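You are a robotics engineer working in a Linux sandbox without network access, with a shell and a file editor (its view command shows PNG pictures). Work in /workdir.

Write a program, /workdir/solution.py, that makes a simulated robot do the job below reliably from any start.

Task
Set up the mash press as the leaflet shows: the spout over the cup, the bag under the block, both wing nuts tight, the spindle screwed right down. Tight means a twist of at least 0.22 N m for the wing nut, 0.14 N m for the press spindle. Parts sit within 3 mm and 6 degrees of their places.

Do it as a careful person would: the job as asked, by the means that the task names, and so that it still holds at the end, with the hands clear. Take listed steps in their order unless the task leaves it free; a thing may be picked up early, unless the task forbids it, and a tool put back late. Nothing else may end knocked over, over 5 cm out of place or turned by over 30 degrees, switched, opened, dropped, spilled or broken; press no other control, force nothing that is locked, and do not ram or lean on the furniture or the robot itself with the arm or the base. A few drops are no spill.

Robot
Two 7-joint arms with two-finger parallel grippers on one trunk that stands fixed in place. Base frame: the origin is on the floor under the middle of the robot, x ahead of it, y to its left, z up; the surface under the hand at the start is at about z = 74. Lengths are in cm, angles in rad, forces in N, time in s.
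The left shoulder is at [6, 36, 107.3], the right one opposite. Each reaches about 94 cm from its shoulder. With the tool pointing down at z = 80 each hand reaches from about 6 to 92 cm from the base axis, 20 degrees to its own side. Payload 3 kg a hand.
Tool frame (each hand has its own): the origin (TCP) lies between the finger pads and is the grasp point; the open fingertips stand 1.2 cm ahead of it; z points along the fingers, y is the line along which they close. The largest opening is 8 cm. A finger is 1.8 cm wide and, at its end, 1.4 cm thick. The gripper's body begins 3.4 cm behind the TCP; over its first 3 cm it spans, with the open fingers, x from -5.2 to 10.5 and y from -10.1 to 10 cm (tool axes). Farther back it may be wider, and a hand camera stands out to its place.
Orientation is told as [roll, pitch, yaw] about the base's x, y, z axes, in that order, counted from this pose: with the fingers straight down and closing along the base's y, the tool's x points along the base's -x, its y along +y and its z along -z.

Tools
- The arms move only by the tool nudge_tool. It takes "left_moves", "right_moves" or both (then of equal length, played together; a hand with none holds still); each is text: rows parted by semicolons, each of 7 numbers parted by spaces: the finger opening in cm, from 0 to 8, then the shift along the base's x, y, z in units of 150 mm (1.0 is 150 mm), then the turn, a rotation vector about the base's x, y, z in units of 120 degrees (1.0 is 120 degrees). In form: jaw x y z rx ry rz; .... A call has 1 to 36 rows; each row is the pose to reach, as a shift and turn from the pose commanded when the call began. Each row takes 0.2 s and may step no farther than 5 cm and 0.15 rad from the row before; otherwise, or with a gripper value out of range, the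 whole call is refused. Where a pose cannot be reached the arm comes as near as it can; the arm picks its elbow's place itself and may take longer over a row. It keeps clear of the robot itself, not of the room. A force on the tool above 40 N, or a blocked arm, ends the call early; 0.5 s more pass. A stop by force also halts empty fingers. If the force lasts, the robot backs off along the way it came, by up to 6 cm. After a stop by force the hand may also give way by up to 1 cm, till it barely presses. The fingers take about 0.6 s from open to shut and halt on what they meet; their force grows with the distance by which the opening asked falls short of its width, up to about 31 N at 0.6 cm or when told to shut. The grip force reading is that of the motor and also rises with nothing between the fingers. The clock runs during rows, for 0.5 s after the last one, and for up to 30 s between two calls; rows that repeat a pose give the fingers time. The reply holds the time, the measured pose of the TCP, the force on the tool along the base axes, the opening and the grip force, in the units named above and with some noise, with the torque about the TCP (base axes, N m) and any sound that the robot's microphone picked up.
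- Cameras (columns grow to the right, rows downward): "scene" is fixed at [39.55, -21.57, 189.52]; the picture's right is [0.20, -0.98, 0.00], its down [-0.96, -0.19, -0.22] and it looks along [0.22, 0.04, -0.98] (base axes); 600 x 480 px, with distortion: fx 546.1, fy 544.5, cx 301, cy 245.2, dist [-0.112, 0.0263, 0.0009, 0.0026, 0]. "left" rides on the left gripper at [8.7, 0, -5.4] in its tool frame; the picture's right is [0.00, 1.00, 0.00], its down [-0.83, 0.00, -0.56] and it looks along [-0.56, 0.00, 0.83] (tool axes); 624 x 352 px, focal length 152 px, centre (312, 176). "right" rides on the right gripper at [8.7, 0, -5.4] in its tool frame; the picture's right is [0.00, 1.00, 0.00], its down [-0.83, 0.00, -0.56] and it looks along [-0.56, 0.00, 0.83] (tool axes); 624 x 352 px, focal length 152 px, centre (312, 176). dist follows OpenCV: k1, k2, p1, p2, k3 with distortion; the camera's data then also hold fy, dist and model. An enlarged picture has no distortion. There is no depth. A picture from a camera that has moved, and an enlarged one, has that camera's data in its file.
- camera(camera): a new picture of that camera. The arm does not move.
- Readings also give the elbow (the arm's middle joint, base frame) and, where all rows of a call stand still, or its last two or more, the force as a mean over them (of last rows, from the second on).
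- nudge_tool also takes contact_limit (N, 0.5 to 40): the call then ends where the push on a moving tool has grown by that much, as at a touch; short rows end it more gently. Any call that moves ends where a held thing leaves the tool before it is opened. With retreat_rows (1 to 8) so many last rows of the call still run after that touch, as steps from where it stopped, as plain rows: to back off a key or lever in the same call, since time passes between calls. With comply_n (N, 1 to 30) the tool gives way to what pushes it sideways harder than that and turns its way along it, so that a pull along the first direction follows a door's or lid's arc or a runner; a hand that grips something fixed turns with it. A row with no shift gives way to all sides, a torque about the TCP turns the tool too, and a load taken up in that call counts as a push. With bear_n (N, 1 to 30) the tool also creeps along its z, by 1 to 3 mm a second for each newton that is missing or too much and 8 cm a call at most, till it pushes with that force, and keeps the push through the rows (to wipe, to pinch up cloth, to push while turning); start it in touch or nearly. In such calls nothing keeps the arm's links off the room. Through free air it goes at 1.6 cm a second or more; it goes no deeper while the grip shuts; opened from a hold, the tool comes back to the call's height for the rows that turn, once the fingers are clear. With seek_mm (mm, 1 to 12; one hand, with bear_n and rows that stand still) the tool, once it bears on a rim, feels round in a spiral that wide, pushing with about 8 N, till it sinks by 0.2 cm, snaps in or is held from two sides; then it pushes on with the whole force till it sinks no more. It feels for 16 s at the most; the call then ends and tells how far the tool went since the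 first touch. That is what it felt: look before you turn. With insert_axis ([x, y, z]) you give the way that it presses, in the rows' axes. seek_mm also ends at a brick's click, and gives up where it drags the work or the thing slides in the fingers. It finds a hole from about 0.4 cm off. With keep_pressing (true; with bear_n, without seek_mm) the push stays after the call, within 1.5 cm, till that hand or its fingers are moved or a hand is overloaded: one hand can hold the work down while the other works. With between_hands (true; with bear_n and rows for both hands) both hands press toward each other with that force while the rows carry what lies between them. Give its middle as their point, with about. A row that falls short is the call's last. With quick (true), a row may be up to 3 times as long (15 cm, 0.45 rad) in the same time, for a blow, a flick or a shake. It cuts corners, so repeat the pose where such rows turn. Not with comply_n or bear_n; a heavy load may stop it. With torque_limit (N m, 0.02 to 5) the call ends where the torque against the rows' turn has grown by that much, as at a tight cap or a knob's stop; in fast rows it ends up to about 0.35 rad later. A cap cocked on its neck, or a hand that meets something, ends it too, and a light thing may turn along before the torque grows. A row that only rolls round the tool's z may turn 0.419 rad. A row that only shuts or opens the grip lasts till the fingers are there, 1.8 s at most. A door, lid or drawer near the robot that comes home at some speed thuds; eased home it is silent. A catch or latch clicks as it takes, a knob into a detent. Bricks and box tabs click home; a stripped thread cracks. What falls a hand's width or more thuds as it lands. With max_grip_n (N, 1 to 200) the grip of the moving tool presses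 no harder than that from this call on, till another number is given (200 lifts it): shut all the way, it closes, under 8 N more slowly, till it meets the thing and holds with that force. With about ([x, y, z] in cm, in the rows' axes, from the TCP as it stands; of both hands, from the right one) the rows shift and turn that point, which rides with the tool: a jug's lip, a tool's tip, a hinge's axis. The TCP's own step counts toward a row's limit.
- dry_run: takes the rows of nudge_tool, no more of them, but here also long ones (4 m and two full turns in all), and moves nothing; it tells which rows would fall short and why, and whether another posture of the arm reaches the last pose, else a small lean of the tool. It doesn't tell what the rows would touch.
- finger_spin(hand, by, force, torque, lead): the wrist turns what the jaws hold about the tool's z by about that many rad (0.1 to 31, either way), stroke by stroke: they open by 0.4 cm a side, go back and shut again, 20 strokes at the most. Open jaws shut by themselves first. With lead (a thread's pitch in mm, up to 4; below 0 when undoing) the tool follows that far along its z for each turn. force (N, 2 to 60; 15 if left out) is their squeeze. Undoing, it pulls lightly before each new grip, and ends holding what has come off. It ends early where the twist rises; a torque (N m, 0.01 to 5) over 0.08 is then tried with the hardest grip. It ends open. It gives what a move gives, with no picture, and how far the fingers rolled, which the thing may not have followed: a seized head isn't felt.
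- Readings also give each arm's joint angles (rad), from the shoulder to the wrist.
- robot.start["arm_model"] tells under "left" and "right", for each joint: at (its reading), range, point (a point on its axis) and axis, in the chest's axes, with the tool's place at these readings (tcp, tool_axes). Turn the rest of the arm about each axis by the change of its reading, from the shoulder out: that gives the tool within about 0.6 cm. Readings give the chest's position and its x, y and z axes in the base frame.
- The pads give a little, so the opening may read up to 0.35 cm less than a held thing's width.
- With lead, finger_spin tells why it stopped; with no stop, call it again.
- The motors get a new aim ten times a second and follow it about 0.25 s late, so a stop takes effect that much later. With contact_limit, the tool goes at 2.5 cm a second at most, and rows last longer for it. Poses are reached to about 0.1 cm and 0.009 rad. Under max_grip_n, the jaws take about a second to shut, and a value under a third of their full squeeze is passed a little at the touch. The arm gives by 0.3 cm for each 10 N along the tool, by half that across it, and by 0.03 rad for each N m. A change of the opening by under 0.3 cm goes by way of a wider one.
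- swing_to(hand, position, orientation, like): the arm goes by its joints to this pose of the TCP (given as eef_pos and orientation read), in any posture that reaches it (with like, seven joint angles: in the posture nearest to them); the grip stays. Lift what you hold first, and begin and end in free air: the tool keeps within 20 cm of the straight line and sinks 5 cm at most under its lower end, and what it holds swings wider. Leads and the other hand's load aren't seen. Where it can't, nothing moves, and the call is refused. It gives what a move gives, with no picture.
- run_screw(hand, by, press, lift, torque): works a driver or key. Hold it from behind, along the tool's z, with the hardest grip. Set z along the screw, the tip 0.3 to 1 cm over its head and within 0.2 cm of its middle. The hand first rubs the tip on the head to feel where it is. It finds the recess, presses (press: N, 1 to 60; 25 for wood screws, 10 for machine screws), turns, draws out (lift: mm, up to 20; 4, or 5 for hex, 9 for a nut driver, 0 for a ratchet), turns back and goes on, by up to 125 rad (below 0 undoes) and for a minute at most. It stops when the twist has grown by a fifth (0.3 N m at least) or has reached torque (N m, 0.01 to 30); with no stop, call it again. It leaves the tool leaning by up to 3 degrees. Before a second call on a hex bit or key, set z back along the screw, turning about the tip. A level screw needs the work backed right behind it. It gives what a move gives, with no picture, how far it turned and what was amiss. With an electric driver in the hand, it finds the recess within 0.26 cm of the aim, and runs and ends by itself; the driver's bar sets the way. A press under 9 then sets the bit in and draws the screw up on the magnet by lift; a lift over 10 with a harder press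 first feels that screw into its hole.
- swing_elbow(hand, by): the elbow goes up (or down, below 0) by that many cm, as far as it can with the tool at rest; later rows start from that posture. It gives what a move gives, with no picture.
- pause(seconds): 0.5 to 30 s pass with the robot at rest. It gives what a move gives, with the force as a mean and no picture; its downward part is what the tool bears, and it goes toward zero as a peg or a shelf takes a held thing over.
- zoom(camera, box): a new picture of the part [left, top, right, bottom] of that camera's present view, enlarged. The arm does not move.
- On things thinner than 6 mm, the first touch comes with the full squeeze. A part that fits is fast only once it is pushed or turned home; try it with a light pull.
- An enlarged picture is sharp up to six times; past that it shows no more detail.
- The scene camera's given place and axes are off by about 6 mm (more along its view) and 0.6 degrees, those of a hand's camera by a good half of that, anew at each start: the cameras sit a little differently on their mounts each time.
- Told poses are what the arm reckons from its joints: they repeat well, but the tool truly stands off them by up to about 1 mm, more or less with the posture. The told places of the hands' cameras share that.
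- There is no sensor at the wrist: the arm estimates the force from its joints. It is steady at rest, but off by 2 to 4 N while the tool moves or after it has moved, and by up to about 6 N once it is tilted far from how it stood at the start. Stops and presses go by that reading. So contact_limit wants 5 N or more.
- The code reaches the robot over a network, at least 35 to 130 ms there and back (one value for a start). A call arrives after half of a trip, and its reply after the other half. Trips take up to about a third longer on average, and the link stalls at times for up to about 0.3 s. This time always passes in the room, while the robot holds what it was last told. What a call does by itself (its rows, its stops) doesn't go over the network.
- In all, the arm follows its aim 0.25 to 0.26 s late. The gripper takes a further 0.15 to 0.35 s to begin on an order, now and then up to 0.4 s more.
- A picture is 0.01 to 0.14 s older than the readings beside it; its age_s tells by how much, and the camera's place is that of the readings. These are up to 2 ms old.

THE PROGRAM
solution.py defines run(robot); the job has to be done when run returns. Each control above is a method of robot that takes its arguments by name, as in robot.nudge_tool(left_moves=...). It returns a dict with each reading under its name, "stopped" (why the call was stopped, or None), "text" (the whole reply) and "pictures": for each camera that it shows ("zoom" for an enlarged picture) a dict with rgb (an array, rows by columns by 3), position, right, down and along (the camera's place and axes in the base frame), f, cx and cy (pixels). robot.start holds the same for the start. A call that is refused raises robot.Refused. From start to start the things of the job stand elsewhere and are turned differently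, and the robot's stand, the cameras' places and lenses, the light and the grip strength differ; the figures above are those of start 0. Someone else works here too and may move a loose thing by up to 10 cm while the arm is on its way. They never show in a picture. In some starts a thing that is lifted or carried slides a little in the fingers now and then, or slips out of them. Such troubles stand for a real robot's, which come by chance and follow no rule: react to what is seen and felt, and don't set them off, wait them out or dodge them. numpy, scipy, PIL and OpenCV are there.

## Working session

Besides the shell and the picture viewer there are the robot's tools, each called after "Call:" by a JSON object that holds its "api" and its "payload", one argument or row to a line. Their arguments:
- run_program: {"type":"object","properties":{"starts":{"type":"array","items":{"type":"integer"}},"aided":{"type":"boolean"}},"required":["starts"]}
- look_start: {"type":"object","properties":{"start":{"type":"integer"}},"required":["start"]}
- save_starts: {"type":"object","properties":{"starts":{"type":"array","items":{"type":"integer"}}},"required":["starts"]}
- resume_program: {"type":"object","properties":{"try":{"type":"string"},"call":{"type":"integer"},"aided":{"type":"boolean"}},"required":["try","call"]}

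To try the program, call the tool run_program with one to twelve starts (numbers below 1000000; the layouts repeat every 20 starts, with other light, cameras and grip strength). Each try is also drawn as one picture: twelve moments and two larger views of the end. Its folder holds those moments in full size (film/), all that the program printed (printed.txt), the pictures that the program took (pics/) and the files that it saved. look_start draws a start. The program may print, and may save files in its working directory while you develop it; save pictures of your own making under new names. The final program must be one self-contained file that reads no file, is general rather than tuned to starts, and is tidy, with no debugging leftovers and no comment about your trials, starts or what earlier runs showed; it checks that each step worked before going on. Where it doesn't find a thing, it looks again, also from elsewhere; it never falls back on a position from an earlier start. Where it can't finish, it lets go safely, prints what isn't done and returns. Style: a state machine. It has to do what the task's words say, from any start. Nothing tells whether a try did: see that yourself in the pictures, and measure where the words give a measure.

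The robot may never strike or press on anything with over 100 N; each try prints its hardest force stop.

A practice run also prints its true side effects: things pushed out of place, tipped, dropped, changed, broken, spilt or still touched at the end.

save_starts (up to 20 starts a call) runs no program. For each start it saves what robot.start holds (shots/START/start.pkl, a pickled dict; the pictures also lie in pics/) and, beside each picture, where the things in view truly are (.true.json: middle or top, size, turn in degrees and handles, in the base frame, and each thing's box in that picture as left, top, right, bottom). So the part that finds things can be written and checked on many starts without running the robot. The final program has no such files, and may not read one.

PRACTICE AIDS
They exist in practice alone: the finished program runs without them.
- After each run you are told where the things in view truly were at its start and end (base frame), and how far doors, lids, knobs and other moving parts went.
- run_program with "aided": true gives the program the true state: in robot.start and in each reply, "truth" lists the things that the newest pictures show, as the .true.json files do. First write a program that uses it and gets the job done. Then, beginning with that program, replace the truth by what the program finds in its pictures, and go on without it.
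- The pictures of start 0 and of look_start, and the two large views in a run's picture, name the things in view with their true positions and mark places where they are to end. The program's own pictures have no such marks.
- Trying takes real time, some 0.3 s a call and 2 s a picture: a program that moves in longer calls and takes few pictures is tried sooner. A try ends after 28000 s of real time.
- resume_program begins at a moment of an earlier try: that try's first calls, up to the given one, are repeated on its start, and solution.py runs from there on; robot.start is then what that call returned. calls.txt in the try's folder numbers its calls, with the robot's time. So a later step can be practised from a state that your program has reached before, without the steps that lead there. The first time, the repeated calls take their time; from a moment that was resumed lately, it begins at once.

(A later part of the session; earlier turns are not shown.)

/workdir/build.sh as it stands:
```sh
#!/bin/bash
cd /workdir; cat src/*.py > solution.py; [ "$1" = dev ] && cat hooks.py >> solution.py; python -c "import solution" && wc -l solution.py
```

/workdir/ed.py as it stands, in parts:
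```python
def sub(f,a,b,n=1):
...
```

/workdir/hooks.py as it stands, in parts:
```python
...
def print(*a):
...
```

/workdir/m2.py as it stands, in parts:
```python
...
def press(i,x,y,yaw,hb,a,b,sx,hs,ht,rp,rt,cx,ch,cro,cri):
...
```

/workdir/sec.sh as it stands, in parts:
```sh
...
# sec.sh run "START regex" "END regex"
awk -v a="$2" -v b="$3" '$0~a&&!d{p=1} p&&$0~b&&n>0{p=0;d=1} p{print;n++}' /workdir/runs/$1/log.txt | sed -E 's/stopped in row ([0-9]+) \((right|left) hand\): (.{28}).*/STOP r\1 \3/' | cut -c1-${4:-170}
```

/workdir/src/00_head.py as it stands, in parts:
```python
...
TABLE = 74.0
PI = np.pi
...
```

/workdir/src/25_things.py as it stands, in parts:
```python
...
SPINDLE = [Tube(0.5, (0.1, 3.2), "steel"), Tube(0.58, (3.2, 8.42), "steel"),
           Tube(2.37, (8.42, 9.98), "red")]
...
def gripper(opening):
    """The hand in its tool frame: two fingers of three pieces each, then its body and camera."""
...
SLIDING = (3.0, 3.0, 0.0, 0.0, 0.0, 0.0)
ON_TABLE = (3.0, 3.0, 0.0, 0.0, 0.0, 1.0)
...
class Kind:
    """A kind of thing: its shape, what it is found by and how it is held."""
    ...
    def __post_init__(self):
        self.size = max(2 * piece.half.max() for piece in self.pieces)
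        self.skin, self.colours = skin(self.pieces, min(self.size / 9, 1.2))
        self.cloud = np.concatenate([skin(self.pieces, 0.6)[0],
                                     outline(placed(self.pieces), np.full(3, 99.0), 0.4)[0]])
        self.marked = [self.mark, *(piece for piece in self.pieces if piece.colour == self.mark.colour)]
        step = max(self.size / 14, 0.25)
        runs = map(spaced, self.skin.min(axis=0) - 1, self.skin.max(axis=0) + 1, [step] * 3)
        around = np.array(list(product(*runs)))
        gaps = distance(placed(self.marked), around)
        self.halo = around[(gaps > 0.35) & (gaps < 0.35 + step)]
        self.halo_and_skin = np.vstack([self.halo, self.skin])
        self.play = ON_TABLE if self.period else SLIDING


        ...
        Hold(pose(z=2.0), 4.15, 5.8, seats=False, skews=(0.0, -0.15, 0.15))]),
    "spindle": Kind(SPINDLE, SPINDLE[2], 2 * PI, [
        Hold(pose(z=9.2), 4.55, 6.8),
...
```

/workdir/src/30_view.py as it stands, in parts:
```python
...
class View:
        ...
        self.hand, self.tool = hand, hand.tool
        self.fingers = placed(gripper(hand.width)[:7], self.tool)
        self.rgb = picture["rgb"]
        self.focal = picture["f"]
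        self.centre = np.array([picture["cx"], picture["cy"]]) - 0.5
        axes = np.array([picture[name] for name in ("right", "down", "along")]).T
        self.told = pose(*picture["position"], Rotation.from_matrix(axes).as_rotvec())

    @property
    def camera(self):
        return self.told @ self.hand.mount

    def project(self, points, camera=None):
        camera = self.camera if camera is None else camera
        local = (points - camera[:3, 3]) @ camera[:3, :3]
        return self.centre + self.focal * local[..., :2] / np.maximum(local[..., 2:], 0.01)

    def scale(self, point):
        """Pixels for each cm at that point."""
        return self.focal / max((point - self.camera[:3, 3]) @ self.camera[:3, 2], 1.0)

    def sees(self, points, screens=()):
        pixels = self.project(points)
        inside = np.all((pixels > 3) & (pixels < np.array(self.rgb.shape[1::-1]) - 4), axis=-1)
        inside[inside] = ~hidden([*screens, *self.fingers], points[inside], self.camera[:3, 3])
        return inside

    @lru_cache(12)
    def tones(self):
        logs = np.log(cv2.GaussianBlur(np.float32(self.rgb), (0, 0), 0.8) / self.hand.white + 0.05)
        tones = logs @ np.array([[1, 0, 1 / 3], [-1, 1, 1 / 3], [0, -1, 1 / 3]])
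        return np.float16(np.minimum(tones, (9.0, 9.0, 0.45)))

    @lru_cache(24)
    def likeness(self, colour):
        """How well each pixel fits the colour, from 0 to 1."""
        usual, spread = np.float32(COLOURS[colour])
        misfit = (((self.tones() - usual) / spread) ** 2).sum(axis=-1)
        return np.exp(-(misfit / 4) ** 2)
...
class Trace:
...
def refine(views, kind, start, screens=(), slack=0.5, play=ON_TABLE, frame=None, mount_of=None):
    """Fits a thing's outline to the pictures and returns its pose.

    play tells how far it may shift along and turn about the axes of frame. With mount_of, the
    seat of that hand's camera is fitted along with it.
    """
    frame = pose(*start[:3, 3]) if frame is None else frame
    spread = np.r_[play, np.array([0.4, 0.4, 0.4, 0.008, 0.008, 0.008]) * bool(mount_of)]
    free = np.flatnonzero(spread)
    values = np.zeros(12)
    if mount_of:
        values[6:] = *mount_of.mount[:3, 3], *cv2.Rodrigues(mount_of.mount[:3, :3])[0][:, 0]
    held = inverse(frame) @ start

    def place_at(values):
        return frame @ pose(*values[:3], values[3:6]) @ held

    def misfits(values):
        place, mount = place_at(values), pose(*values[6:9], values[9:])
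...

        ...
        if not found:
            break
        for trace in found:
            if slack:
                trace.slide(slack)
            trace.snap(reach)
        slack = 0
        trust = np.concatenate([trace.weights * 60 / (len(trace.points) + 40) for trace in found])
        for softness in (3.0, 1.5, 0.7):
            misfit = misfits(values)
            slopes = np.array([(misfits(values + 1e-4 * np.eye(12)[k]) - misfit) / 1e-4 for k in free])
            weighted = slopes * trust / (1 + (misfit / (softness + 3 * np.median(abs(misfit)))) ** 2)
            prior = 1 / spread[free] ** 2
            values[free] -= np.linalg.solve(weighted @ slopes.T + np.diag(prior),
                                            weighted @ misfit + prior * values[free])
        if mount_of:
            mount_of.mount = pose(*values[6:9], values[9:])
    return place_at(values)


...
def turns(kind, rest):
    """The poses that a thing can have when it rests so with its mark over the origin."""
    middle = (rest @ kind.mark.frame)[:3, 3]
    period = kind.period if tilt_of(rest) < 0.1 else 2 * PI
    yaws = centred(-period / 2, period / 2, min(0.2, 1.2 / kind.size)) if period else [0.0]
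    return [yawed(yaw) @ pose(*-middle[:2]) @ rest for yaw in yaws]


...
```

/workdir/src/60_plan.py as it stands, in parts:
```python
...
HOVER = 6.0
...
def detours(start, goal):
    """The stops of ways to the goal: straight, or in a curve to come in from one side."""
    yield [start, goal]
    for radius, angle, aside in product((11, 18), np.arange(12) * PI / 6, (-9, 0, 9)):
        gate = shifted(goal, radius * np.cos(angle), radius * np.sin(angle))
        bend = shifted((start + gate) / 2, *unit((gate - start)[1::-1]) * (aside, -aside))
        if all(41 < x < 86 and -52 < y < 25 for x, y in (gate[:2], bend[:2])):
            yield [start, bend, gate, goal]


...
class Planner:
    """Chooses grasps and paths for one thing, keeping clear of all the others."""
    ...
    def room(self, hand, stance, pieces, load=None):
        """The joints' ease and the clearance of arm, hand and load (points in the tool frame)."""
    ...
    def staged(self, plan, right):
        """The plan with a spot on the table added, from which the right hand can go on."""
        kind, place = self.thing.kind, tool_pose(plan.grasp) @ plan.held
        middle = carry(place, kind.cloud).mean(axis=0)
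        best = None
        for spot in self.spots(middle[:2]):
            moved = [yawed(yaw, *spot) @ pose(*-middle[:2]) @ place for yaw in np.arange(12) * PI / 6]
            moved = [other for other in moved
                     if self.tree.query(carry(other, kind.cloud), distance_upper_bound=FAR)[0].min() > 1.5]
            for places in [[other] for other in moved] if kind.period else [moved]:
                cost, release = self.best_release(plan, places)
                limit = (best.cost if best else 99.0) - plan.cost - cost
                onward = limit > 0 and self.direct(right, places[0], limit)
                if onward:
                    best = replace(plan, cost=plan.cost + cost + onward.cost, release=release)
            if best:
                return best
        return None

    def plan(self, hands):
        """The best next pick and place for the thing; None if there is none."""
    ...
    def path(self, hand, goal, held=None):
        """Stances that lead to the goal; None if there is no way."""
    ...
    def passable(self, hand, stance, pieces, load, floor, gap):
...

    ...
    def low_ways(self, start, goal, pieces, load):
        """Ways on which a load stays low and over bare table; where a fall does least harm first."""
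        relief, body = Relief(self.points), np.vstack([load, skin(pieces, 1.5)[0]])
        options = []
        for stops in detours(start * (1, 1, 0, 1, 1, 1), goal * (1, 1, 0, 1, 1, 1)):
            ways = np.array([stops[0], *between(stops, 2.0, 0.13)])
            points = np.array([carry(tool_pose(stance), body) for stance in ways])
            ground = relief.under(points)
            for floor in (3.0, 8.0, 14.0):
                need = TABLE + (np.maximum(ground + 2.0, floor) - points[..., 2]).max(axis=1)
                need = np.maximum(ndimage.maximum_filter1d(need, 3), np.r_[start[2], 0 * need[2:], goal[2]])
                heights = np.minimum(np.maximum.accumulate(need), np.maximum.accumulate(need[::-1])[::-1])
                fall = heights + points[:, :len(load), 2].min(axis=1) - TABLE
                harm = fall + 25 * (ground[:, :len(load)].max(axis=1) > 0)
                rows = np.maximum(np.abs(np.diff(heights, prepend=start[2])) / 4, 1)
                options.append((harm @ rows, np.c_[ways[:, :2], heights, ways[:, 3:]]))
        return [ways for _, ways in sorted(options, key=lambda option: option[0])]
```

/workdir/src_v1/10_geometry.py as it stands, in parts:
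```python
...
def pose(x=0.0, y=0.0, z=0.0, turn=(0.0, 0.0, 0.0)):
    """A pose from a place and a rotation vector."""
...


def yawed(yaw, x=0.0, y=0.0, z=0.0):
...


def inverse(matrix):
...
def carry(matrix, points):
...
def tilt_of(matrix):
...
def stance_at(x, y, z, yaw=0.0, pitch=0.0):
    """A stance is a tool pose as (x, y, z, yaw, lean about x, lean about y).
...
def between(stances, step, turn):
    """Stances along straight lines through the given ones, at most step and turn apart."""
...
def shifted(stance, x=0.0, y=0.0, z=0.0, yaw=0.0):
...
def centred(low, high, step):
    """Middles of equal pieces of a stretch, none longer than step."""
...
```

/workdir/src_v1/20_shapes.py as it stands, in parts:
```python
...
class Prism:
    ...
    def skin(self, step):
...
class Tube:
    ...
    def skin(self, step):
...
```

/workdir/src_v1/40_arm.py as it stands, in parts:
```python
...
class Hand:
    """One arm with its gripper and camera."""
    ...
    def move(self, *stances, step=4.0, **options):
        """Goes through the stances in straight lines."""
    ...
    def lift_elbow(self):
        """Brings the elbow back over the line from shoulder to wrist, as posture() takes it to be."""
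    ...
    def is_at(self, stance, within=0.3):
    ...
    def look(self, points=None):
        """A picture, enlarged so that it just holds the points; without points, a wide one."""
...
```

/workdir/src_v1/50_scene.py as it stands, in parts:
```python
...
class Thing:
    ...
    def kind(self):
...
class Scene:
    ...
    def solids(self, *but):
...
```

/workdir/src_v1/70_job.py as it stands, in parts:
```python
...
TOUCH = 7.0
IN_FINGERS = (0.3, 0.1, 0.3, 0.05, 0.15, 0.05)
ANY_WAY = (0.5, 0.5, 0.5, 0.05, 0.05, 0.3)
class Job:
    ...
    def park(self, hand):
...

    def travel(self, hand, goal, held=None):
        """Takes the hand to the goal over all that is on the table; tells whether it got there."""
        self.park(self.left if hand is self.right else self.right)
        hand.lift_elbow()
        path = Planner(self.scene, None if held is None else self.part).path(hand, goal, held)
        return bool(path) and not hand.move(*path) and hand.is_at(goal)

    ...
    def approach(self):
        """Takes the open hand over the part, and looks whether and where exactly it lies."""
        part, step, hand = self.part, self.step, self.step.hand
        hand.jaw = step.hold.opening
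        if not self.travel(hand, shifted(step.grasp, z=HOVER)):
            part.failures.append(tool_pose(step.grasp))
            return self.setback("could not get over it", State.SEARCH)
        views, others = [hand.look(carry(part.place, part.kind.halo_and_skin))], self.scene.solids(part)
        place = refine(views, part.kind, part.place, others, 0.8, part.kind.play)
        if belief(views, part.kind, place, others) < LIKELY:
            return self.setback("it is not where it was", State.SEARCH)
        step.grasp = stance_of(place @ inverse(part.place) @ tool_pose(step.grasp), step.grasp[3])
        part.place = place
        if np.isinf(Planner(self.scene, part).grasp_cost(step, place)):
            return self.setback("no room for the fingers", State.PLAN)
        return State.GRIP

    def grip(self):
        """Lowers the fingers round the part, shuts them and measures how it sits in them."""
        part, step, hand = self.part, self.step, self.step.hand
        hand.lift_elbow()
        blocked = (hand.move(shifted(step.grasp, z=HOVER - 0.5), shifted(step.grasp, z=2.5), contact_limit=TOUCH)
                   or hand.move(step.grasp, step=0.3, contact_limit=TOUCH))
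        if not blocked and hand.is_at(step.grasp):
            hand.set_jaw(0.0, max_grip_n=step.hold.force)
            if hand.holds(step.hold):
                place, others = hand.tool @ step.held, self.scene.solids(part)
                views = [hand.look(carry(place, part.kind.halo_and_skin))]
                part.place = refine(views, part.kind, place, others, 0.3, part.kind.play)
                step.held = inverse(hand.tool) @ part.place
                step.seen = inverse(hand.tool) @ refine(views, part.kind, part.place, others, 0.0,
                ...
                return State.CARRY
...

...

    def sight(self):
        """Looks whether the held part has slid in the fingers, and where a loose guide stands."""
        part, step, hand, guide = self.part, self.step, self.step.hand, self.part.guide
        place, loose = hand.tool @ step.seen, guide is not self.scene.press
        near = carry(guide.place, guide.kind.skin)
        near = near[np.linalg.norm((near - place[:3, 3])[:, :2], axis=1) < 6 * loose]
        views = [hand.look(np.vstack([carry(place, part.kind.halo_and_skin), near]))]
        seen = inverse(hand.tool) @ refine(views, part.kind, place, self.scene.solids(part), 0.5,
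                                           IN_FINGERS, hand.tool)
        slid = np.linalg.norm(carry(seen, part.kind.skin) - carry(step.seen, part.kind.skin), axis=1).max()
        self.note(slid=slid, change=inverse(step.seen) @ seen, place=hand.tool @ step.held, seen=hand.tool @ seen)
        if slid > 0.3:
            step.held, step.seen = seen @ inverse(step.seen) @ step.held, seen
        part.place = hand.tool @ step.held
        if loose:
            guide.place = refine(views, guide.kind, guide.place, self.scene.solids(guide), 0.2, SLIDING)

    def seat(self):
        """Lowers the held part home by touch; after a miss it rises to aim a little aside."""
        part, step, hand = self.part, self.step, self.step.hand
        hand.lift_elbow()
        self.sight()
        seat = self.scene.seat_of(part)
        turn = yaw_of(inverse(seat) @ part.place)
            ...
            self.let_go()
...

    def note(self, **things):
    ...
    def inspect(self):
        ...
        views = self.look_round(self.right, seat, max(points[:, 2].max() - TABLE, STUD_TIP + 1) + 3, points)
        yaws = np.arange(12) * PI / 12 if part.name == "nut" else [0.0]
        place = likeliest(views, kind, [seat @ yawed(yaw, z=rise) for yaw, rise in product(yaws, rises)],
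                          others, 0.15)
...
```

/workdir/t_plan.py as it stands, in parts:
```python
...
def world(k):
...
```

View /workdir/tmp/v.png

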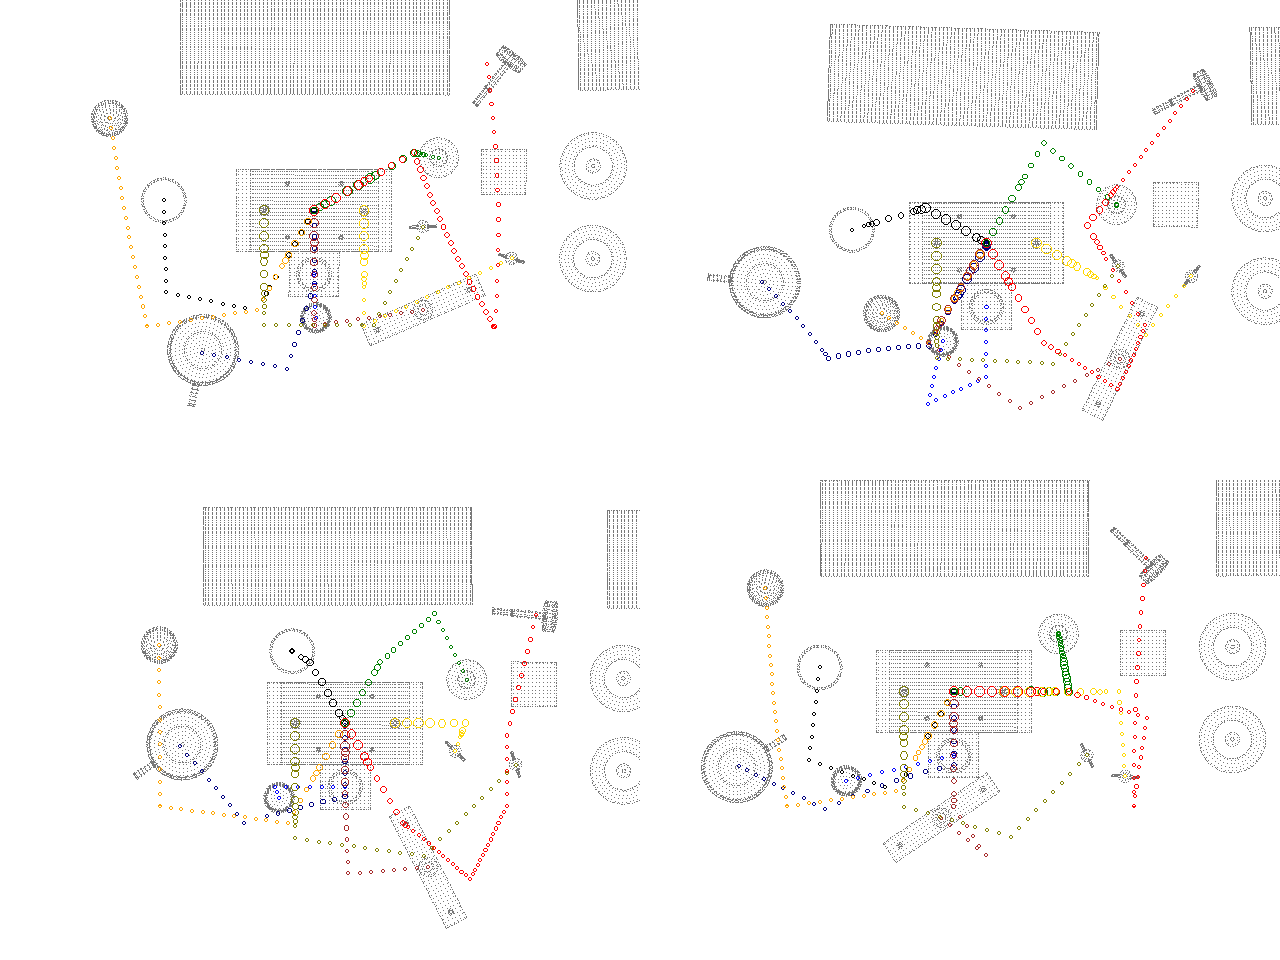

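```bash
cd /workdir && cat > t_low2.py <<'E'
from t_plan import *
class FH(Hand):
    stance=None; width=0
for k,idx in ((0,4),(18,4),(5,1),(5,2)):
    S=world(k); H=[Hand(link,'right'),Hand(link,'left')]
    for h in H: h.__class__=FH
    for t in S.parts[:idx]: t.place=S.press.place@t.seat
    t=S.parts[idx]; P=Planner(S,t); p=P.plan(H); h=p.hand; goal=shifted(p.release,z=t.mouth-t.drop+2.5)
    pieces=gripper(p.hold.width); load=carry(p.held,t.kind.skin); W=P.low_ways(p.grasp,goal,pieces,load)
    print(k,t.name,p.grasp,goal,len(W))
    for w in W[:6]:
        bad=[(s[:4].round(1).tolist(),np.round(P.room(h,s,pieces,load),2).tolist()) for s in between(w,2.0,.2) if not P.passable(h,s,pieces,load,2.0,1.0)]
        print('   ',len(w),'z',(w[::3,2]-74).round().astype(int),len(bad),bad[:1])
E
python t_low2.py
```

```text
0 block [ 80.35 -33.55  77.77   1.2    0.14  -0.05] [ 72.12 -14.1   91.77   0.91   0.12  -0.09] 171
    14 z [ 7 14 18 25 21] 0 []
    13 z [ 7 18 21 25 18] 0 []
    13 z [12 18 21 25 18] 0 []
    14 z [12 14 18 25 21] 0 []
    13 z [18 18 21 25 18] 0 []
    12 z [12 18 25 25] 0 []
18 block [ 80.94 -30.41  77.77  -0.89   0.12   0.09] [ 71.94 -14.03  91.77   0.98  -0.12   0.08] 171
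    28 z [ 7  7  7  7  7 14 18 18 25 18] 5 [([80.9, -30.3, 80.9, -0.6], [0.59, 0.98])]
    28 z [12 12 12 12 12 14 18 18 25 18] 1 [([80.9, -29.8, 85.9, 0.6], [0.6, 0.86])]
    25 z [11 11 11 12 12 18 22 25 18] 1 [([69.5, -33.8, 86.2, 0.1], [1.08, 0.9])]
    25 z [12 12 12 12 12 18 22 25 18] 1 [([69.5, -33.8, 86.2, 0.1], [1.08, 0.9])]
    28 z [ 7 12 12 17 18 18 18 25 25 18] 1 [([79.9, -30.6, 85.5, -0.7], [0.79, 1.0])]
    28 z [12 12 12 17 18 18 18 25 25 18] 0 []
5 pan [59.51 20.64 75.8   0.26 -0.    0.  ] [ 62.03 -20.95  83.5    1.92   0.     0.  ] 219
    30 z [ 5  5  5  5  9  9  9  9  9 23] 0 []
    26 z [ 5  5  8 10 10 17 23 23 23] 0 []
    25 z [ 5  5  9  9 10 23 23 23 23] 0 []
    31 z [ 5  5  9  9  9  9  9  9  9  9 16] 0 []
    28 z [ 5  5  5  8  9  9  9 23 23 23] 0 []
    23 z [ 5 10 10 10 18 23 23 23] 0 []
5 barrel [69.1   1.87 79.6   0.9  -0.    0.  ] [ 67.03 -19.13  87.6    0.79   0.     0.  ] 219
    21 z [ 9  9  9  9 12 18 20] 3 [([79.2, -1.4, 82.6, 0.9], [-1.0, -1.0])]
    23 z [ 9 13 13 13 13 13 18 18] 3 [([80.3, -4.2, 86.9, 0.9], [-1.0, -1.0])]
    23 z [14 14 14 14 14 14 18 18] 3 [([80.3, -4.2, 87.6, 0.9], [-1.0, -1.0])]
    21 z [14 14 14 14 14 18 20] 3 [([79.2, -1.4, 87.6, 0.9], [-1.0, -1.0])]
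    24 z [ 9  9  9  9 10 10 18 20] 10 [([78.2, 2.4, 82.6, 0.9], [-1.0, -1.0])]
    20 z [ 9 17 17 17 17 20 19] 1 [([82.6, -10.1, 91.0, 0.8], [-1.0, -1.0])]
```

```bash
cd /workdir && python - <<'E'
from ed import sub
sub('60_plan.py','''                harm = fall + 25 * (ground[:, :len(load)].max(axis=1) > 0)
                rows = np.maximum(np.abs(np.diff(heights, prepend=start[2])) / 4, 1)
                options.append((harm @ rows, np.c_[ways[:, :2], heights, ways[:, 3:]]))''','''                harm = np.where(ground[:, :len(load)].max(axis=1) > 0, 3 * fall + 5, fall)
                rows = 1 + np.abs(np.diff(heights, prepend=start[2])) / 4
                rows[-1] += (heights[-1] - goal[2]) / 4
                options.append((harm @ rows, np.c_[ways[:, :2], heights, ways[:, 3:]]))''')
sub('60_plan.py','''        if all(41 < x < 86 and -52 < y < 25 for x, y in (gate[:2], bend[:2])):''','''        if all(41 < x < 86 and -52 < y < max(start[1], goal[1]) + 3 for x, y in (gate[:2], bend[:2])):''')
sub('60_plan.py','if kind.period else [moved]:','if kind.period_at(place) else [moved]:')
sub('30_view.py','''        for softness in (3.0, 1.5, 0.7):
            misfit = misfits(values)
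            slopes = np.array([(misfits(values + 1e-4 * np.eye(12)[k]) - misfit) / 1e-4 for k in free])
            weighted = slopes * trust / (1 + (misfit / (softness + 3 * np.median(abs(misfit)))) ** 2)
            prior = 1 / spread[free] ** 2
            values[free] -= np.linalg.solve(weighted @ slopes.T + np.diag(prior),
                                            weighted @ misfit + prior * values[free])
''','''        misfit = rest = misfits(values)
        slopes = np.array([(misfits(values + 1e-5 * np.eye(12)[k]) - misfit) / 1e-5 for k in free])
        for softness in (3.0, 1.5, 0.7):
            weighted = slopes * trust / (1 + (rest / (softness + 3 * np.median(abs(rest)))) ** 2)
            change = np.linalg.solve(weighted @ slopes.T + np.diag(prior),
                                     weighted @ misfit + prior * values[free])
            rest = misfit - change @ slopes
        values[free] -= change
''')
sub('30_view.py','''    values = np.zeros(12)
''','''    prior, values = 1 / spread[free] ** 2, np.zeros(12)
''')
sub('30_view.py','''    period = kind.period if tilt_of(rest) < 0.1 else 2 * PI
    yaws = centred(-period / 2, period / 2, min(0.2, 1.2 / kind.size)) if period else [0.0]
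    return [yawed(yaw) @ pose(*-middle[:2]) @ rest for yaw in yaws]''','''    return [yawed(yaw) @ pose(*-middle[:2]) @ rest for yaw in kind.yaws(rest)]''')
sub('25_things.py','''        self.play = ON_TABLE if self.period else SLIDING
''','''
    def period_at(self, place):
        return self.period if abs(place[2, 2]) > 0.995 else 2 * PI

    def yaws(self, place):
        """The turns about the vertical to try for a thing that is tilted like this place."""
        period = self.period_at(place)
        return centred(-period / 2, period / 2, min(0.2, 1.2 / self.size)) if period else [0.0]
''')
sub('25_things.py','Kind(SPINDLE, SPINDLE[2], 2 * PI, [','Kind(SPINDLE, SPINDLE[2], 0, [')
sub('70_job.py','place = refine(views, part.kind, part.place, others, 0.8, part.kind.play)','place = refine(views, part.kind, part.place, others, 0.8)')
sub('70_job.py','part.place = refine(views, part.kind, place, others, 0.3, part.kind.play)','part.place = refine(views, part.kind, place, others, 0.3, GRIPPED)')
sub('70_job.py','''IN_FINGERS = (''','''GRIPPED = (0.5, 0.5, 0.0, 0.0, 0.0, 0.03)
SHAKEN = (0.3, 0.3, 0.3, 0.005, 0.005, 0.005)
IN_FINGERS = (''')
sub('70_job.py','''        yaws = np.arange(12) * PI / 12 if part.name == "nut" else [0.0]
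''','''        yaws = [0.0] if part.name == "beam" else kind.yaws(seat)
''')
sub('70_job.py','''        self.park(self.left if hand is self.right else self.right)
        hand.lift_elbow()''','''        if hand is self.left:
            self.park(self.right)
        elif not (self.left.is_at(self.lookout) and goal[1] < self.lookout[1] - 20):
            self.park(self.left)
        hand.lift_elbow()''')
sub('70_job.py','''    def travel(self, hand''','''    @property
    def lookout(self):
        """The stance from which the left hand's camera sees the press from the side."""
        return stance_at(*self.scene.press.place[:2, 3] + (-11, 30), TABLE + 30, -1.22, -0.8)

    def man_lookout(self):
        """Takes the left hand to its lookout, if the right one leaves room; tells whether it is there."""
        if not self.left.is_at(self.lookout) and self.right.stance[1] < self.lookout[1] - 20:
            self.left.lift_elbow()
            if path := Planner(self.scene).path(self.left, self.lookout):
                self.left.move(*path)
        return self.left.is_at(self.lookout)

    def side_view(self, points, screens):
        """A picture from the lookout, its camera's pose put right by the press in it."""
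        press = self.scene.press
        posts = press.kind.skin[press.kind.skin[:, 2] > 9]
        view = self.left.look(np.vstack([points, carry(press.place, posts)]))
        seen = refine([view], press.kind, press.place, self.scene.solids(press) + screens, 0.5, SHAKEN)
        view.told = press.place @ inverse(seen) @ view.told
        return view

    def travel(self, hand''')
sub('70_job.py','''        hand.jaw = step.hold.opening
        if not self.travel(hand, shifted(step.grasp, z=HOVER)):''','''        if part.thread and step.seats:
            self.man_lookout()
        hand.jaw = step.hold.opening
        if not self.travel(hand, shifted(step.grasp, z=HOVER)):''')
s=open('src/70_job.py').read()
a=s.index('    def sight(self):'); b=s.index('    def seat(self):')
s=s[:a]+'''    def sight(self):
        """Looks whether the held part has slid in the fingers, and where a loose guide stands."""
        part, step, hand, guide = self.part, self.step, self.step.hand, self.part.guide
        part.place, loose = hand.tool @ step.seen, guide is not self.scene.press
        points, near = carry(part.place, part.kind.halo_and_skin), carry(guide.place, guide.kind.skin)
        near = near[np.linalg.norm((near - part.place[:3, 3])[:, :2], axis=1) < 6 * loose]
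        views = [hand.look(np.vstack([points, near]))]
        fingers = views[0].fingers
        if part.thread and self.man_lookout():
            views.append(self.side_view(points, fingers))
        seen = inverse(hand.tool) @ refine(views, part.kind, part.place, self.scene.solids(part) + fingers,
                                           0.5, IN_FINGERS, hand.tool)
        slid = np.linalg.norm(carry(seen, part.kind.skin) - carry(step.seen, part.kind.skin), axis=1).max()
        self.note(slid=slid, change=inverse(step.seen) @ seen, place=hand.tool @ step.held, seen=hand.tool @ seen)
        if len(views) > 1:
            step.held = step.seen = seen
        elif slid > 0.3:
            step.held, step.seen = seen @ inverse(step.seen) @ step.held, seen
        part.place = hand.tool @ step.held
        if loose:
            guide.place = refine(views, guide.kind, guide.place, self.scene.solids(guide) + fingers, 0.2, SLIDING)

'''+s[b:]
open('src/70_job.py','w').write(s)
E
python t_low.py "[0,5,9,18]" | cut -c1-420; python t_mem.py | tail -3; python t_world.py "[0,3,7,12]"
```

```text
0: cupR6(c0.1 n6 hi0 max4 1+0s) panR7(c0.5 n22 hi0 max8 1+0s) barR8(c0.6 n28 hi0 max8 2+0s) bagL4>(c1.5 n23 hi0 max3 3+0s) bagR6(c0.6 n22 hi8 max14 3+0s) bloR10(c0.4 n18 hi15 max15 1+0s) beaR0(c0.2 n23 hi11 max22 0+0s) nutR0(c0.1 n27 hi11 max22 0+0s) nutR0(c0.1 n32 hi11 max22 0+0s) spiR3>(c4.4 n20 hi0 max6 3+0s) spiR0(c1.9 n34 hi14 max21 2+0s)
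5: cupR1(c0.1 n22 hi0 max4 1+0s) panR8(c0.9 n35 hi4 max15 1+0s) barR9(c0.0 n26 hi3 max11 0+0s) bagR8(c0.6 n18 hi8 max14 3+0s) bloR9(c0.2 n21 hi8 max14 0+0s) beaR0(c0.0 n30 hi12 max22 0+0s) nutR0(c0.1 n24 hi9 max22 0+0s) nutR0(c0.1 n35 hi12 max22 0+0s) spiR11>(c3.6 n21 hi0 max6 3+0s) spiR0(c1.3 n34 hi13 max21 0+0s)
9: cupR7(c0.1 n10 hi0 max4 1+0s) panR7(c0.5 n26 hi0 max8 1+0s) barR7(c0.1 n18 hi15 max14 0+0s) bagL3>(c1.0 n15 hi0 max3 4+0s) bagR10(c0.6 n24 hi8 max14 2+0s) bloR3(c0.4 n25 hi8 max14 1+0s) beaR0(c0.1 n23 hi11 max22 0+0s) nutR0(c0.1 n14 hi9 max22 0+0s) nutR0(c0.1 n37 hi11 max22 0+0s) spiR9>(c1.9 n18 hi0 max6 2+0s) spiR0(c1.3 n41 hi12 max21 0+0s)
18: cupR9(c0.1 n11 hi0 max4 1+0s) panR7(c0.6 n26 hi0 max8 0+0s) barR8(c0.7 n28 hi0 max8 1+0s) bagL6>(c1.8 n25 hi0 max3 3+0s) bagR7(c0.6 n23 hi8 max14 3+0s) bloR2(c0.4 n29 hi27 max15 1+0s) beaR0(c0.0 n19 hi11 max22 0+0s) nutR0(c0.1 n22 hi10 max22 0+0s) nutR0(c0.1 n32 hi11 max22 0+0s) spiR2>(c4.2 n20 hi0 max5 2+0s) spiR0(c1.3 n33 hi8 max21 0+1s)
cup 1.0 rss 265.38
nut 3.8 rss 265.38
nut 3.0 rss 265.38
0: [ 72.12 -14.1   -0.18] leaf(90,-14) leaf(91,-76) spindle err 0.4 33s
3: [ 72.02 -13.84   0.11] leaf(89,-12) leaflet NONE spindle err 0.8 32s
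7: [ 71.99 -13.97  -0.07] leaf(90,-14) leaf(90,-76) 30s
12: [ 72.03 -13.97   0.01] leaf(90,-14) leaf(90,-76) 32s
```

```bash
cd /workdir && ./build.sh dev
```

```text
1681 solution.py
```

Call:
{"api": "run_program", "payload": {
  "starts": [7,9,12,14,17,18,19,8],
  "aided": true
}}

```text
start 7: the program ran to its end; ended at 981 s after 484 calls; force stops 0; side effects: none; picture: runs/038_start7/film.png
truly, at the start (base frame, cm): drip cup middle [53.5, 1.1, 75.8], turned 135.0 degrees; drip pan middle [57.5, 16.1, 75.0], turned 60.0 degrees; perforated barrel middle [84.5, -0.8, 77.3], turned 7.0 degrees; cassava mash bag middle [80.9, 9.3, 76.6], turned 28.0 degrees; pressing block middle [83.7, -24.5, 75.8], turned -83.0 degrees; cross beam middle [56.5, -28.5, 75.4], turned -27.0 degrees; wing nut middle [71.0, -34.2, 75.2], turned 154.0 degrees; wing nut middle [49.8, -42.6, 75.2], turned 164.0 degrees; press spindle middle [71.4, -45.2, 75.5], turned 23.0 degrees; new millstone middle [64.6, -57.5, 76.5], turned -80.0 degrees; thumb nut middle [58.1, -67.5, 74.8], turned 90.0 degrees
truly, at the end (base frame, cm): drip cup middle [62.0, -14.0, 76.4], turned 87.0 degrees; drip pan middle [70.3, -14.0, 79.5], turned -91.0 degrees; perforated barrel middle [72.1, -14.0, 82.2], turned -155.0 degrees; cassava mash bag middle [72.3, -13.7, 82.0], turned 39.0 degrees; pressing block middle [72.0, -14.1, 86.4], turned -95.0 degrees; cross beam middle [72.0, -14.0, 91.4], turned 90.0 degrees; wing nut middle [72.1, -21.8, 93.2], turned -172.0 degrees; wing nut middle [72.1, -6.2, 93.2], turned -180.0 degrees; press spindle middle [72.0, -14.0, 93.2], turned 101.0 degrees
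pan: it is not where it was
The press is set up.

start 9: the program ran to its end; ended at 983 s after 511 calls; force stops 0; side effects: none; picture: runs/038_start9/film.png
truly, at the start (base frame, cm): drip cup middle [55.4, -8.6, 75.8], turned 133.0 degrees; drip pan middle [62.7, 7.9, 75.0], turned -146.0 degrees; perforated barrel middle [78.3, -10.7, 77.3], turned 39.0 degrees; cassava mash bag middle [79.2, 10.1, 76.6], turned -128.0 degrees; pressing block middle [73.9, -37.9, 75.8], turned 128.0 degrees; cross beam middle [44.5, -31.9, 75.4], turned 27.0 degrees; wing nut middle [62.6, -36.2, 75.2], turned -135.0 degrees; wing nut middle [60.6, -45.6, 75.2], turned -162.0 degrees; press spindle middle [83.9, -46.9, 75.5], turned -4.0 degrees
truly, at the end (base frame, cm): drip cup middle [57.0, -19.0, 76.4], turned 134.0 degrees; drip pan middle [65.4, -18.9, 79.5], turned -91.0 degrees; perforated barrel middle [67.0, -18.9, 82.2], turned 38.0 degrees; cassava mash bag middle [67.0, -18.8, 82.0], turned -121.0 degrees; pressing block middle [67.1, -18.9, 86.4], turned -146.0 degrees; cross beam middle [67.0, -19.0, 91.4], turned 90.0 degrees; wing nut middle [67.1, -26.8, 93.2], turned 169.0 degrees; wing nut middle [67.1, -11.2, 93.2], turned 178.0 degrees; press spindle middle [67.0, -19.0, 93.2], turned -146.0 degrees
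The press is set up.

start 12: the program ran to its end; ended at 822 s after 370 calls; force stops 0; side effects: none; picture: runs/038_start12/film.png
truly, at the start (base frame, cm): drip cup middle [56.9, -8.4, 75.8], turned 42.0 degrees; drip pan middle [60.7, 6.6, 75.0], turned -24.0 degrees; perforated barrel middle [79.8, 11.8, 77.3], turned 61.0 degrees; cassava mash bag middle [69.4, 21.8, 76.6], turned -129.0 degrees; pressing block middle [83.4, -30.4, 75.8], turned -104.0 degrees; cross beam middle [42.7, -26.4, 75.4], turned 61.0 degrees; wing nut middle [69.4, -38.3, 75.2], turned 166.0 degrees; wing nut middle [68.5, -45.4, 75.2], turned 5.0 degrees; press spindle middle [93.5, -45.2, 75.5], turned -174.0 degrees
truly, at the end (base frame, cm): drip cup middle [62.0, -13.9, 76.4], turned -47.0 degrees; drip pan middle [70.2, -14.0, 79.5], turned -88.0 degrees; perforated barrel middle [71.9, -14.0, 82.2], turned 30.0 degrees; cassava mash bag middle [71.9, -14.0, 86.7], turned -31.0 degrees; pressing block middle [83.4, -30.4, 75.8], turned -104.0 degrees; cross beam middle [42.7, -26.4, 75.4], turned 61.0 degrees; wing nut middle [69.4, -38.3, 75.2], turned 166.0 degrees; wing nut middle [68.5, -45.4, 75.2], turned 5.0 degrees; press spindle middle [93.5, -45.2, 75.5], turned -174.0 degrees
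pan: could not grip it
pan: it slipped from the fingers
bag: could not carry it over
bag: it slipped from the fingers
bag: it is not in its seat
bag: not found on the table
bag: it is not in its seat
bag: not found on the table
bag: it is not in its seat
bag: not found on the table
bag: it is not in its seat
bag: not found on the table
bag: it is not in its seat
Not done: bag, block, beam, nut, nut, spindle

start 14: the program ran to its end; ended at 1095 s after 577 calls; force stops 5, the hardest at 43 N; side effects: none; picture: runs/038_start14/film.png
truly, at the start (base frame, cm): drip cup middle [64.9, 1.2, 75.8], turned 171.0 degrees; drip pan middle [67.8, 12.5, 75.0], turned 78.0 degrees; perforated barrel middle [82.6, 13.3, 77.3], turned -39.0 degrees; cassava mash bag middle [78.0, 24.6, 76.6], turned -165.0 degrees; pressing block middle [86.4, -25.4, 75.8], turned -63.0 degrees; cross beam middle [52.8, -25.2, 75.4], turned -117.0 degrees; wing nut middle [73.9, -25.5, 75.2], turned -163.0 degrees; wing nut middle [64.3, -33.3, 75.2], turned 101.0 degrees; press spindle middle [87.0, -41.0, 75.5], turned -125.0 degrees
truly, at the end (base frame, cm): drip cup middle [67.1, -9.0, 76.4], turned 51.0 degrees; drip pan middle [75.4, -9.0, 79.5], turned -91.0 degrees; perforated barrel middle [77.1, -9.0, 82.2], turned -69.0 degrees; cassava mash bag middle [77.2, -8.9, 82.0], turned 135.0 degrees; pressing block middle [77.2, -9.0, 86.4], turned 15.0 degrees; cross beam middle [77.1, -8.9, 91.4], turned -90.0 degrees; wing nut middle [77.1, -1.2, 93.2], turned -172.0 degrees; wing nut middle [77.1, -16.8, 93.2], turned -6.0 degrees; press spindle middle [77.1, -8.9, 93.2], turned -161.0 degrees
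pan: it sits askew
pan: could not grip it
pan: not found on the table
pan: it sits askew
The press is set up.

start 17: the program ran to its end; ended at 942 s after 454 calls; force stops 0; side effects: none; picture: runs/038_start17/film.png
truly, at the start (base frame, cm): drip cup middle [46.6, -11.2, 75.8], turned -166.0 degrees; drip pan middle [54.2, 6.3, 75.0], turned 82.0 degrees; perforated barrel middle [79.1, -14.5, 77.3], turned -178.0 degrees; cassava mash bag middle [73.2, 0.2, 76.6], turned -65.0 degrees; pressing block middle [77.8, -37.9, 75.8], turned -130.0 degrees; cross beam middle [45.0, -27.6, 75.4], turned 130.0 degrees; wing nut middle [59.1, -42.0, 75.2], turned -126.0 degrees; wing nut middle [63.4, -51.5, 75.2], turned 148.0 degrees; press spindle middle [81.3, -49.6, 75.5], turned 177.0 degrees; new millstone middle [59.6, -62.5, 76.5], turned -80.0 degrees
truly, at the end (base frame, cm): drip cup middle [57.1, -19.0, 76.4], turned 145.0 degrees; drip pan middle [65.4, -19.0, 79.5], turned -89.0 degrees; perforated barrel middle [67.2, -18.9, 82.2], turned -156.0 degrees; cassava mash bag middle [67.2, -18.7, 82.0], turned -94.0 degrees; pressing block middle [67.3, -18.9, 86.4], turned -93.0 degrees; cross beam middle [67.1, -19.0, 91.4], turned -90.0 degrees; wing nut middle [67.1, -26.8, 93.2], turned 171.0 degrees; wing nut middle [51.6, -42.0, 74.9], turned 140.0 degrees; press spindle middle [81.3, -49.6, 75.5], turned 177.0 degrees
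bag: it slipped from the fingers
nut: it slipped from the fingers
nut: it slipped from the fingers
nut: not found on the table
nut: it is not in its seat
nut: not found on the table
nut: it is not in its seat
nut: not found on the table
nut: it is not in its seat
nut: not found on the table
nut: it is not in its seat
nut: not found on the table
nut: it is not in its seat
nut: not found on the table
nut: it is not in its seat
Not done: nut, spindle

start 18: the program ran to its end; ended at 985 s after 502 calls; force stops 0; side effects: none; picture: runs/038_start18/film.png
truly, at the start (base frame, cm): drip cup middle [58.0, 2.8, 75.8], turned -140.0 degrees; drip pan middle [61.0, 18.4, 75.0], turned 33.0 degrees; perforated barrel middle [75.8, 7.0, 77.3], turned 116.0 degrees; cassava mash bag middle [88.1, 15.5, 76.6], turned -72.0 degrees; pressing block middle [81.1, -30.3, 75.8], turned 12.0 degrees; cross beam middle [52.3, -12.0, 75.4], turned -56.0 degrees; wing nut middle [62.0, -34.8, 75.2], turned -154.0 degrees; wing nut middle [58.8, -40.7, 75.2], turned -94.0 degrees; press spindle middle [93.8, -42.2, 75.5], turned -43.0 degrees; new millstone middle [64.6, -57.5, 76.5], turned -80.0 degrees; thumb nut middle [58.1, -67.5, 74.8], turned 90.0 degrees; spindle holder middle [78.0, -43.5, 75.8], turned -90.0 degrees
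truly, at the end (base frame, cm): drip cup middle [62.0, -14.0, 76.4], turned 170.0 degrees; drip pan middle [70.3, -13.9, 79.5], turned -89.0 degrees; perforated barrel middle [72.1, -14.0, 82.2], turned 149.0 degrees; cassava mash bag middle [72.2, -13.9, 82.0], turned -141.0 degrees; pressing block middle [72.1, -13.9, 86.4], turned 113.0 degrees; cross beam middle [72.1, -14.0, 91.4], turned -90.0 degrees; wing nut middle [72.1, -21.8, 93.2], turned 161.0 degrees; wing nut middle [72.1, -6.2, 93.2], turned -9.0 degrees; press spindle middle [72.1, -14.0, 93.2], turned 101.0 degrees
bag: it slipped from the fingers
nut: it is not where it was
nut: it slipped from the fingers
The press is set up.

start 19: the program ran to its end; ended at 665 s after 297 calls; force stops 0; side effects: none; picture: runs/038_start19/film.png
truly, at the start (base frame, cm): drip cup middle [55.1, -2.6, 75.8], turned -141.0 degrees; drip pan middle [52.0, 13.8, 75.0], turned -94.0 degrees; perforated barrel middle [82.4, -26.6, 77.3], turned 66.0 degrees; cassava mash bag middle [74.2, 18.8, 76.6], turned 143.0 degrees; pressing block middle [76.2, -38.9, 75.8], turned -44.0 degrees; cross beam middle [59.9, -40.2, 75.4], turned -92.0 degrees; wing nut middle [66.9, -34.8, 75.2], turned 82.0 degrees; wing nut middle [69.8, -48.6, 75.2], turned -92.0 degrees; press spindle middle [83.5, -45.5, 75.5], turned 21.0 degrees
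truly, at the end (base frame, cm): drip cup middle [62.1, -19.0, 76.4], turned 173.0 degrees; drip pan middle [70.4, -18.9, 79.5], turned -90.0 degrees; perforated barrel middle [72.2, -18.9, 82.2], turned 140.0 degrees; cassava mash bag middle [72.3, -18.8, 82.0], turned 105.0 degrees; pressing block middle [72.3, -18.9, 86.4], turned -14.0 degrees; cross beam middle [56.4, -18.9, 75.4], turned -90.0 degrees; wing nut middle [66.9, -34.8, 75.2], turned 82.0 degrees; wing nut middle [69.8, -48.6, 75.2], turned -92.0 degrees; press spindle middle [83.5, -45.5, 75.5], turned 21.0 degrees
pan: it sits askew
pan: it slipped from the fingers
beam: it slipped from the fingers
beam: no way to grip it
beam: no way to grip it
beam: no way to grip it
beam: no way to grip it
beam: no way to grip it
beam: no way to grip it
Not done: beam, nut, nut, spindle

start 8: the program ran to its end; ended at 968 s after 466 calls; force stops 0; side effects: none; picture: runs/038_start8/film.png
truly, at the start (base frame, cm): drip cup middle [50.6, -6.7, 75.8], turned -69.0 degrees; drip pan middle [62.5, 11.7, 75.0], turned 169.0 degrees; perforated barrel middle [84.1, -1.3, 77.3], turned -70.0 degrees; cassava mash bag middle [79.1, 11.3, 76.6], turned 4.0 degrees; pressing block middle [83.8, -32.1, 75.8], turned -1.0 degrees; cross beam middle [51.5, -28.1, 75.4], turned 121.0 degrees; wing nut middle [65.0, -29.8, 75.2], turned 0.0 degrees; wing nut middle [62.8, -33.7, 75.2], turned 172.0 degrees; press spindle middle [70.7, -39.7, 75.5], turned -134.0 degrees
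truly, at the end (base frame, cm): drip cup middle [62.1, -14.0, 76.4], turned -117.0 degrees; drip pan middle [70.4, -14.0, 79.5], turned -89.0 degrees; perforated barrel middle [72.2, -13.9, 82.2], turned 124.0 degrees; cassava mash bag middle [72.3, -13.7, 82.0], turned -5.0 degrees; pressing block middle [72.2, -13.9, 86.4], turned -13.0 degrees; cross beam middle [72.1, -13.9, 91.4], turned 90.0 degrees; wing nut middle [72.1, -21.8, 93.2], turned -13.0 degrees; wing nut middle [72.1, -6.2, 93.2], turned 128.0 degrees; press spindle middle [72.1, -13.9, 93.2], turned 101.0 degrees
pan: could not grip it
The press is set up.
```

```bash
cd /workdir; python summ.py 038 | cut -c1-200 | grep -v "not found on\|not in its seat\|no way"; grep -h -B1 "left the tool" runs/038_*/log.txt | sed 's/stopped in row/STOP/; s/the commanded pose is now the measured one//; s/F=.*w=/w=/; s/(right hand): the held thing left the tool//' | grep -v "^--" | cut -c1-170
```

```text
038_start12 cuR1 paR7 paR8 paR7 baL3> baR11 baL4> baR11 baR7 | misses {'bag': 12}
     [@51] ('GRIP', 'pan') stop stopped in row 10 (right hand): the force on the tool changed by as much as was asked; the
     [@51] pan: could not grip it
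     [@64] pan: it slipped from the fingers
     [@142] bag: could not carry it over
     [@143] bag: it slipped from the fingers
     [@173] ('APPROACH', 'bag') belief 0.44
     [@215] bag slid 0.35 change [-0.08 -0.18 0.07 -4.47 -0.18 -0.15] 
     [@220] bag slid 0.27 change [ 0.23 -0.1 -0.03 -1.5 -1.75 -0.18] 
     [@225] bag slid 0.33 change [ 0.28 -0.09 0.01 -1.43 -3.63 -0.48] 
     [@240] bag slid 0.33 change [ 0.25 -0.16 0.06 -2.17 -1.72 -0.2 ] 
     [@246] ('INSPECT', 'bag') belief 0.23
     [@278] ('INSPECT', 'bag') belief 0.24
     [@306] ('INSPECT', 'bag') belief 0.23
     [@335] ('INSPECT', 'bag') belief 0.23
     [@364] ('INSPECT', 'bag') belief 0.23
     [@369] Not done: bag, block, beam, nut, nut, spindle
038_start14 cuR3 paR7 paR3> paR11> paR7 baL3> baR11 baL4> baR11 blR5 beR0 nuR0 nuR0 spR0 | misses {}
     [@62] pan: it sits askew
     [@68] ('GRIP', 'pan') stop stopped in row 10 (right hand): the force on the tool changed by as much as was asked; the
     [@68] pan: could not grip it
     [@99] pan: it sits askew
     [@124] pan slid 0.49 change [-0.19 0.  -0.37 -0.69 -0.1  0.23] 
     [@244] nut slid 0.26 change [ 0.23 -0.01 0.1 -1.05 -1.46 -0.15] 
     [@435] spindle slid 0.29 change [ 0.11 -0.24 -0.11 -1.57 -0.54 0.01] 
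     [@575] The press is set up.
038_start17 cuR10 paR8 baR8 baR9 baR11 blR7 beR0 nuR0 nuR0 nuR0 | misses {}
     [@89] bag: it slipped from the fingers
     [@153] nut: it slipped from the fingers
     [@166] nut slid 0.26 change [-0.18 -0.01 0.16 -0.65 1.5 -0.05] 
     [@275] nut: it slipped from the fingers
     [@453] Not done: nut, spindle
038_start18 cuR10 paR7 baR8 baL5> baL3> baR11 blR3 beR0 nuR0 nuR0 nuR0 nuR3> nuR0 spR2> spR0 | misses {}
     [@40] cup slid 0.31 change [-0.02 0.02 -0.27 0.47 0.64 -0. ] 
     [@57] pan slid 0.47 change [ 0.02 -0.  -0.29 -1.6 -0.65 1.29] 
     [@91] bag: it slipped from the fingers
     [@169] nut: it is not where it was
     [@282] nut: it slipped from the fingers
     [@500] The press is set up.
038_start19 cuR10 paR7 paR11> paR7 baR4 baL4> baR11 blR7 beR0 | misses {}
     [@63] pan: it sits askew
     [@73] pan: it slipped from the fingers
     [@154] block slid 0.28 change [-0.02 -0.01 -0.05 -0.66 3.77 -0.01] 
     [@170] beam: it slipped from the fingers
     [@296] Not done: beam, nut, nut, spindle
038_start7 cuR10 paR7 paR7 baL5> baR10 baL3> baR10 blR11 beR0 nuR0 nuR0 spR13> spR0 | misses {'nut': 4}
     [@50] pan: it is not where it was
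     [@57] ('APPROACH', 'pan') belief 0.44
     [@482] The press is set up.
038_start8 cuR10 paR8 paR8 baL5> baR10 baL3> baR11 blR10 beR0 nuR3> nuR0 nuR0 spR9> spR0 | misses {}
     [@51] pan: could not grip it
     [@464] The press is set up.
038_start9 cuR7 paR7 baR9 baL3> baR10 blR4 beR0 nuR0 nuR0 spR9> spR0 | misses {'nut': 5}
     [@137] ('INSPECT', 'bag') belief 0.4
     [@148] block slid 0.26 change [-0.03 0.06 -0.08 2.41 1.92 -0.05] 
     [@276] nut slid 0.31 change [-0.24 -0.03 0.19 -0.48 0.84 0.09] 
     [@509] The press is set up.
== CARRY pan @64 t=157
   #65 t=161 r n25 p=[53.49, -10.97, 82.24] o=[-0.004, -0.002, 2.168] w=0.0 el=133 q5=-0.3 STOP 14 ; 
== CARRY bag @142 t=332
   #143 t=336 r n23 p=[63.02, -8.59, 87.53] o=[0.0, -0.005, 1.117] w=5.15 el=130 q5=-0.4 STOP 17 ; 
   #243 t=525 r n5 p=[72.12, -14.33, 90.48] o=[0.157, 0.056, 1.182] w=5.78 el=125 q5=-0.2 
   #244 t=528 r n15 p=[72.09, -14.38, 87.52] o=[0.161, 0.058, 1.182] w=5.68 el=124 q5=-0.2 STOP 14 ; 
== CARRY bag @89 t=204
   #90 t=209 r n25 p=[58.2, -9.71, 92.09] o=[0.002, -0.003, 0.846] w=4.03 el=135 q5=-0.1 STOP 17 ;  heard: thud
== CARRY nut @153 t=334
   #154 t=337 r n17 p=[64.94, -38.9, 82.57] o=[-0.003, 0.0, 0.679] w=0.0 el=131 q5=-0.2 STOP 8 ; 
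== CARRY nut @275 t=544
   #276 t=548 r n36 p=[47.78, -32.29, 78.88] o=[0.011, -0.146, 0.599] w=0.0 el=135 q5=-0.3 STOP 16 ; 
== CARRY bag @91 t=215
   #92 t=220 l n26 p=[69.39, 13.64, 81.73] o=[-0.007, -0.231, -1.409] w=4.16 el=124 q5=-0.4 STOP 15 (left hand): the held thing left the tool; 
== CARRY nut @282 t=583
   #283 t=590 r n32 p=[66.21, -6.34, 94.98] o=[-0.007, 0.002, 0.785] w=0.0 el=131 q5=-0.0 STOP 29 ;  heard: thud
== CARRY beam @170 t=372
   #171 t=377 r n30 p=[64.82, -19.02, 90.45] o=[-0.002, 0.0, 1.566] w=0.0 el=133 q5=-0.2 STOP 25 ; 
```

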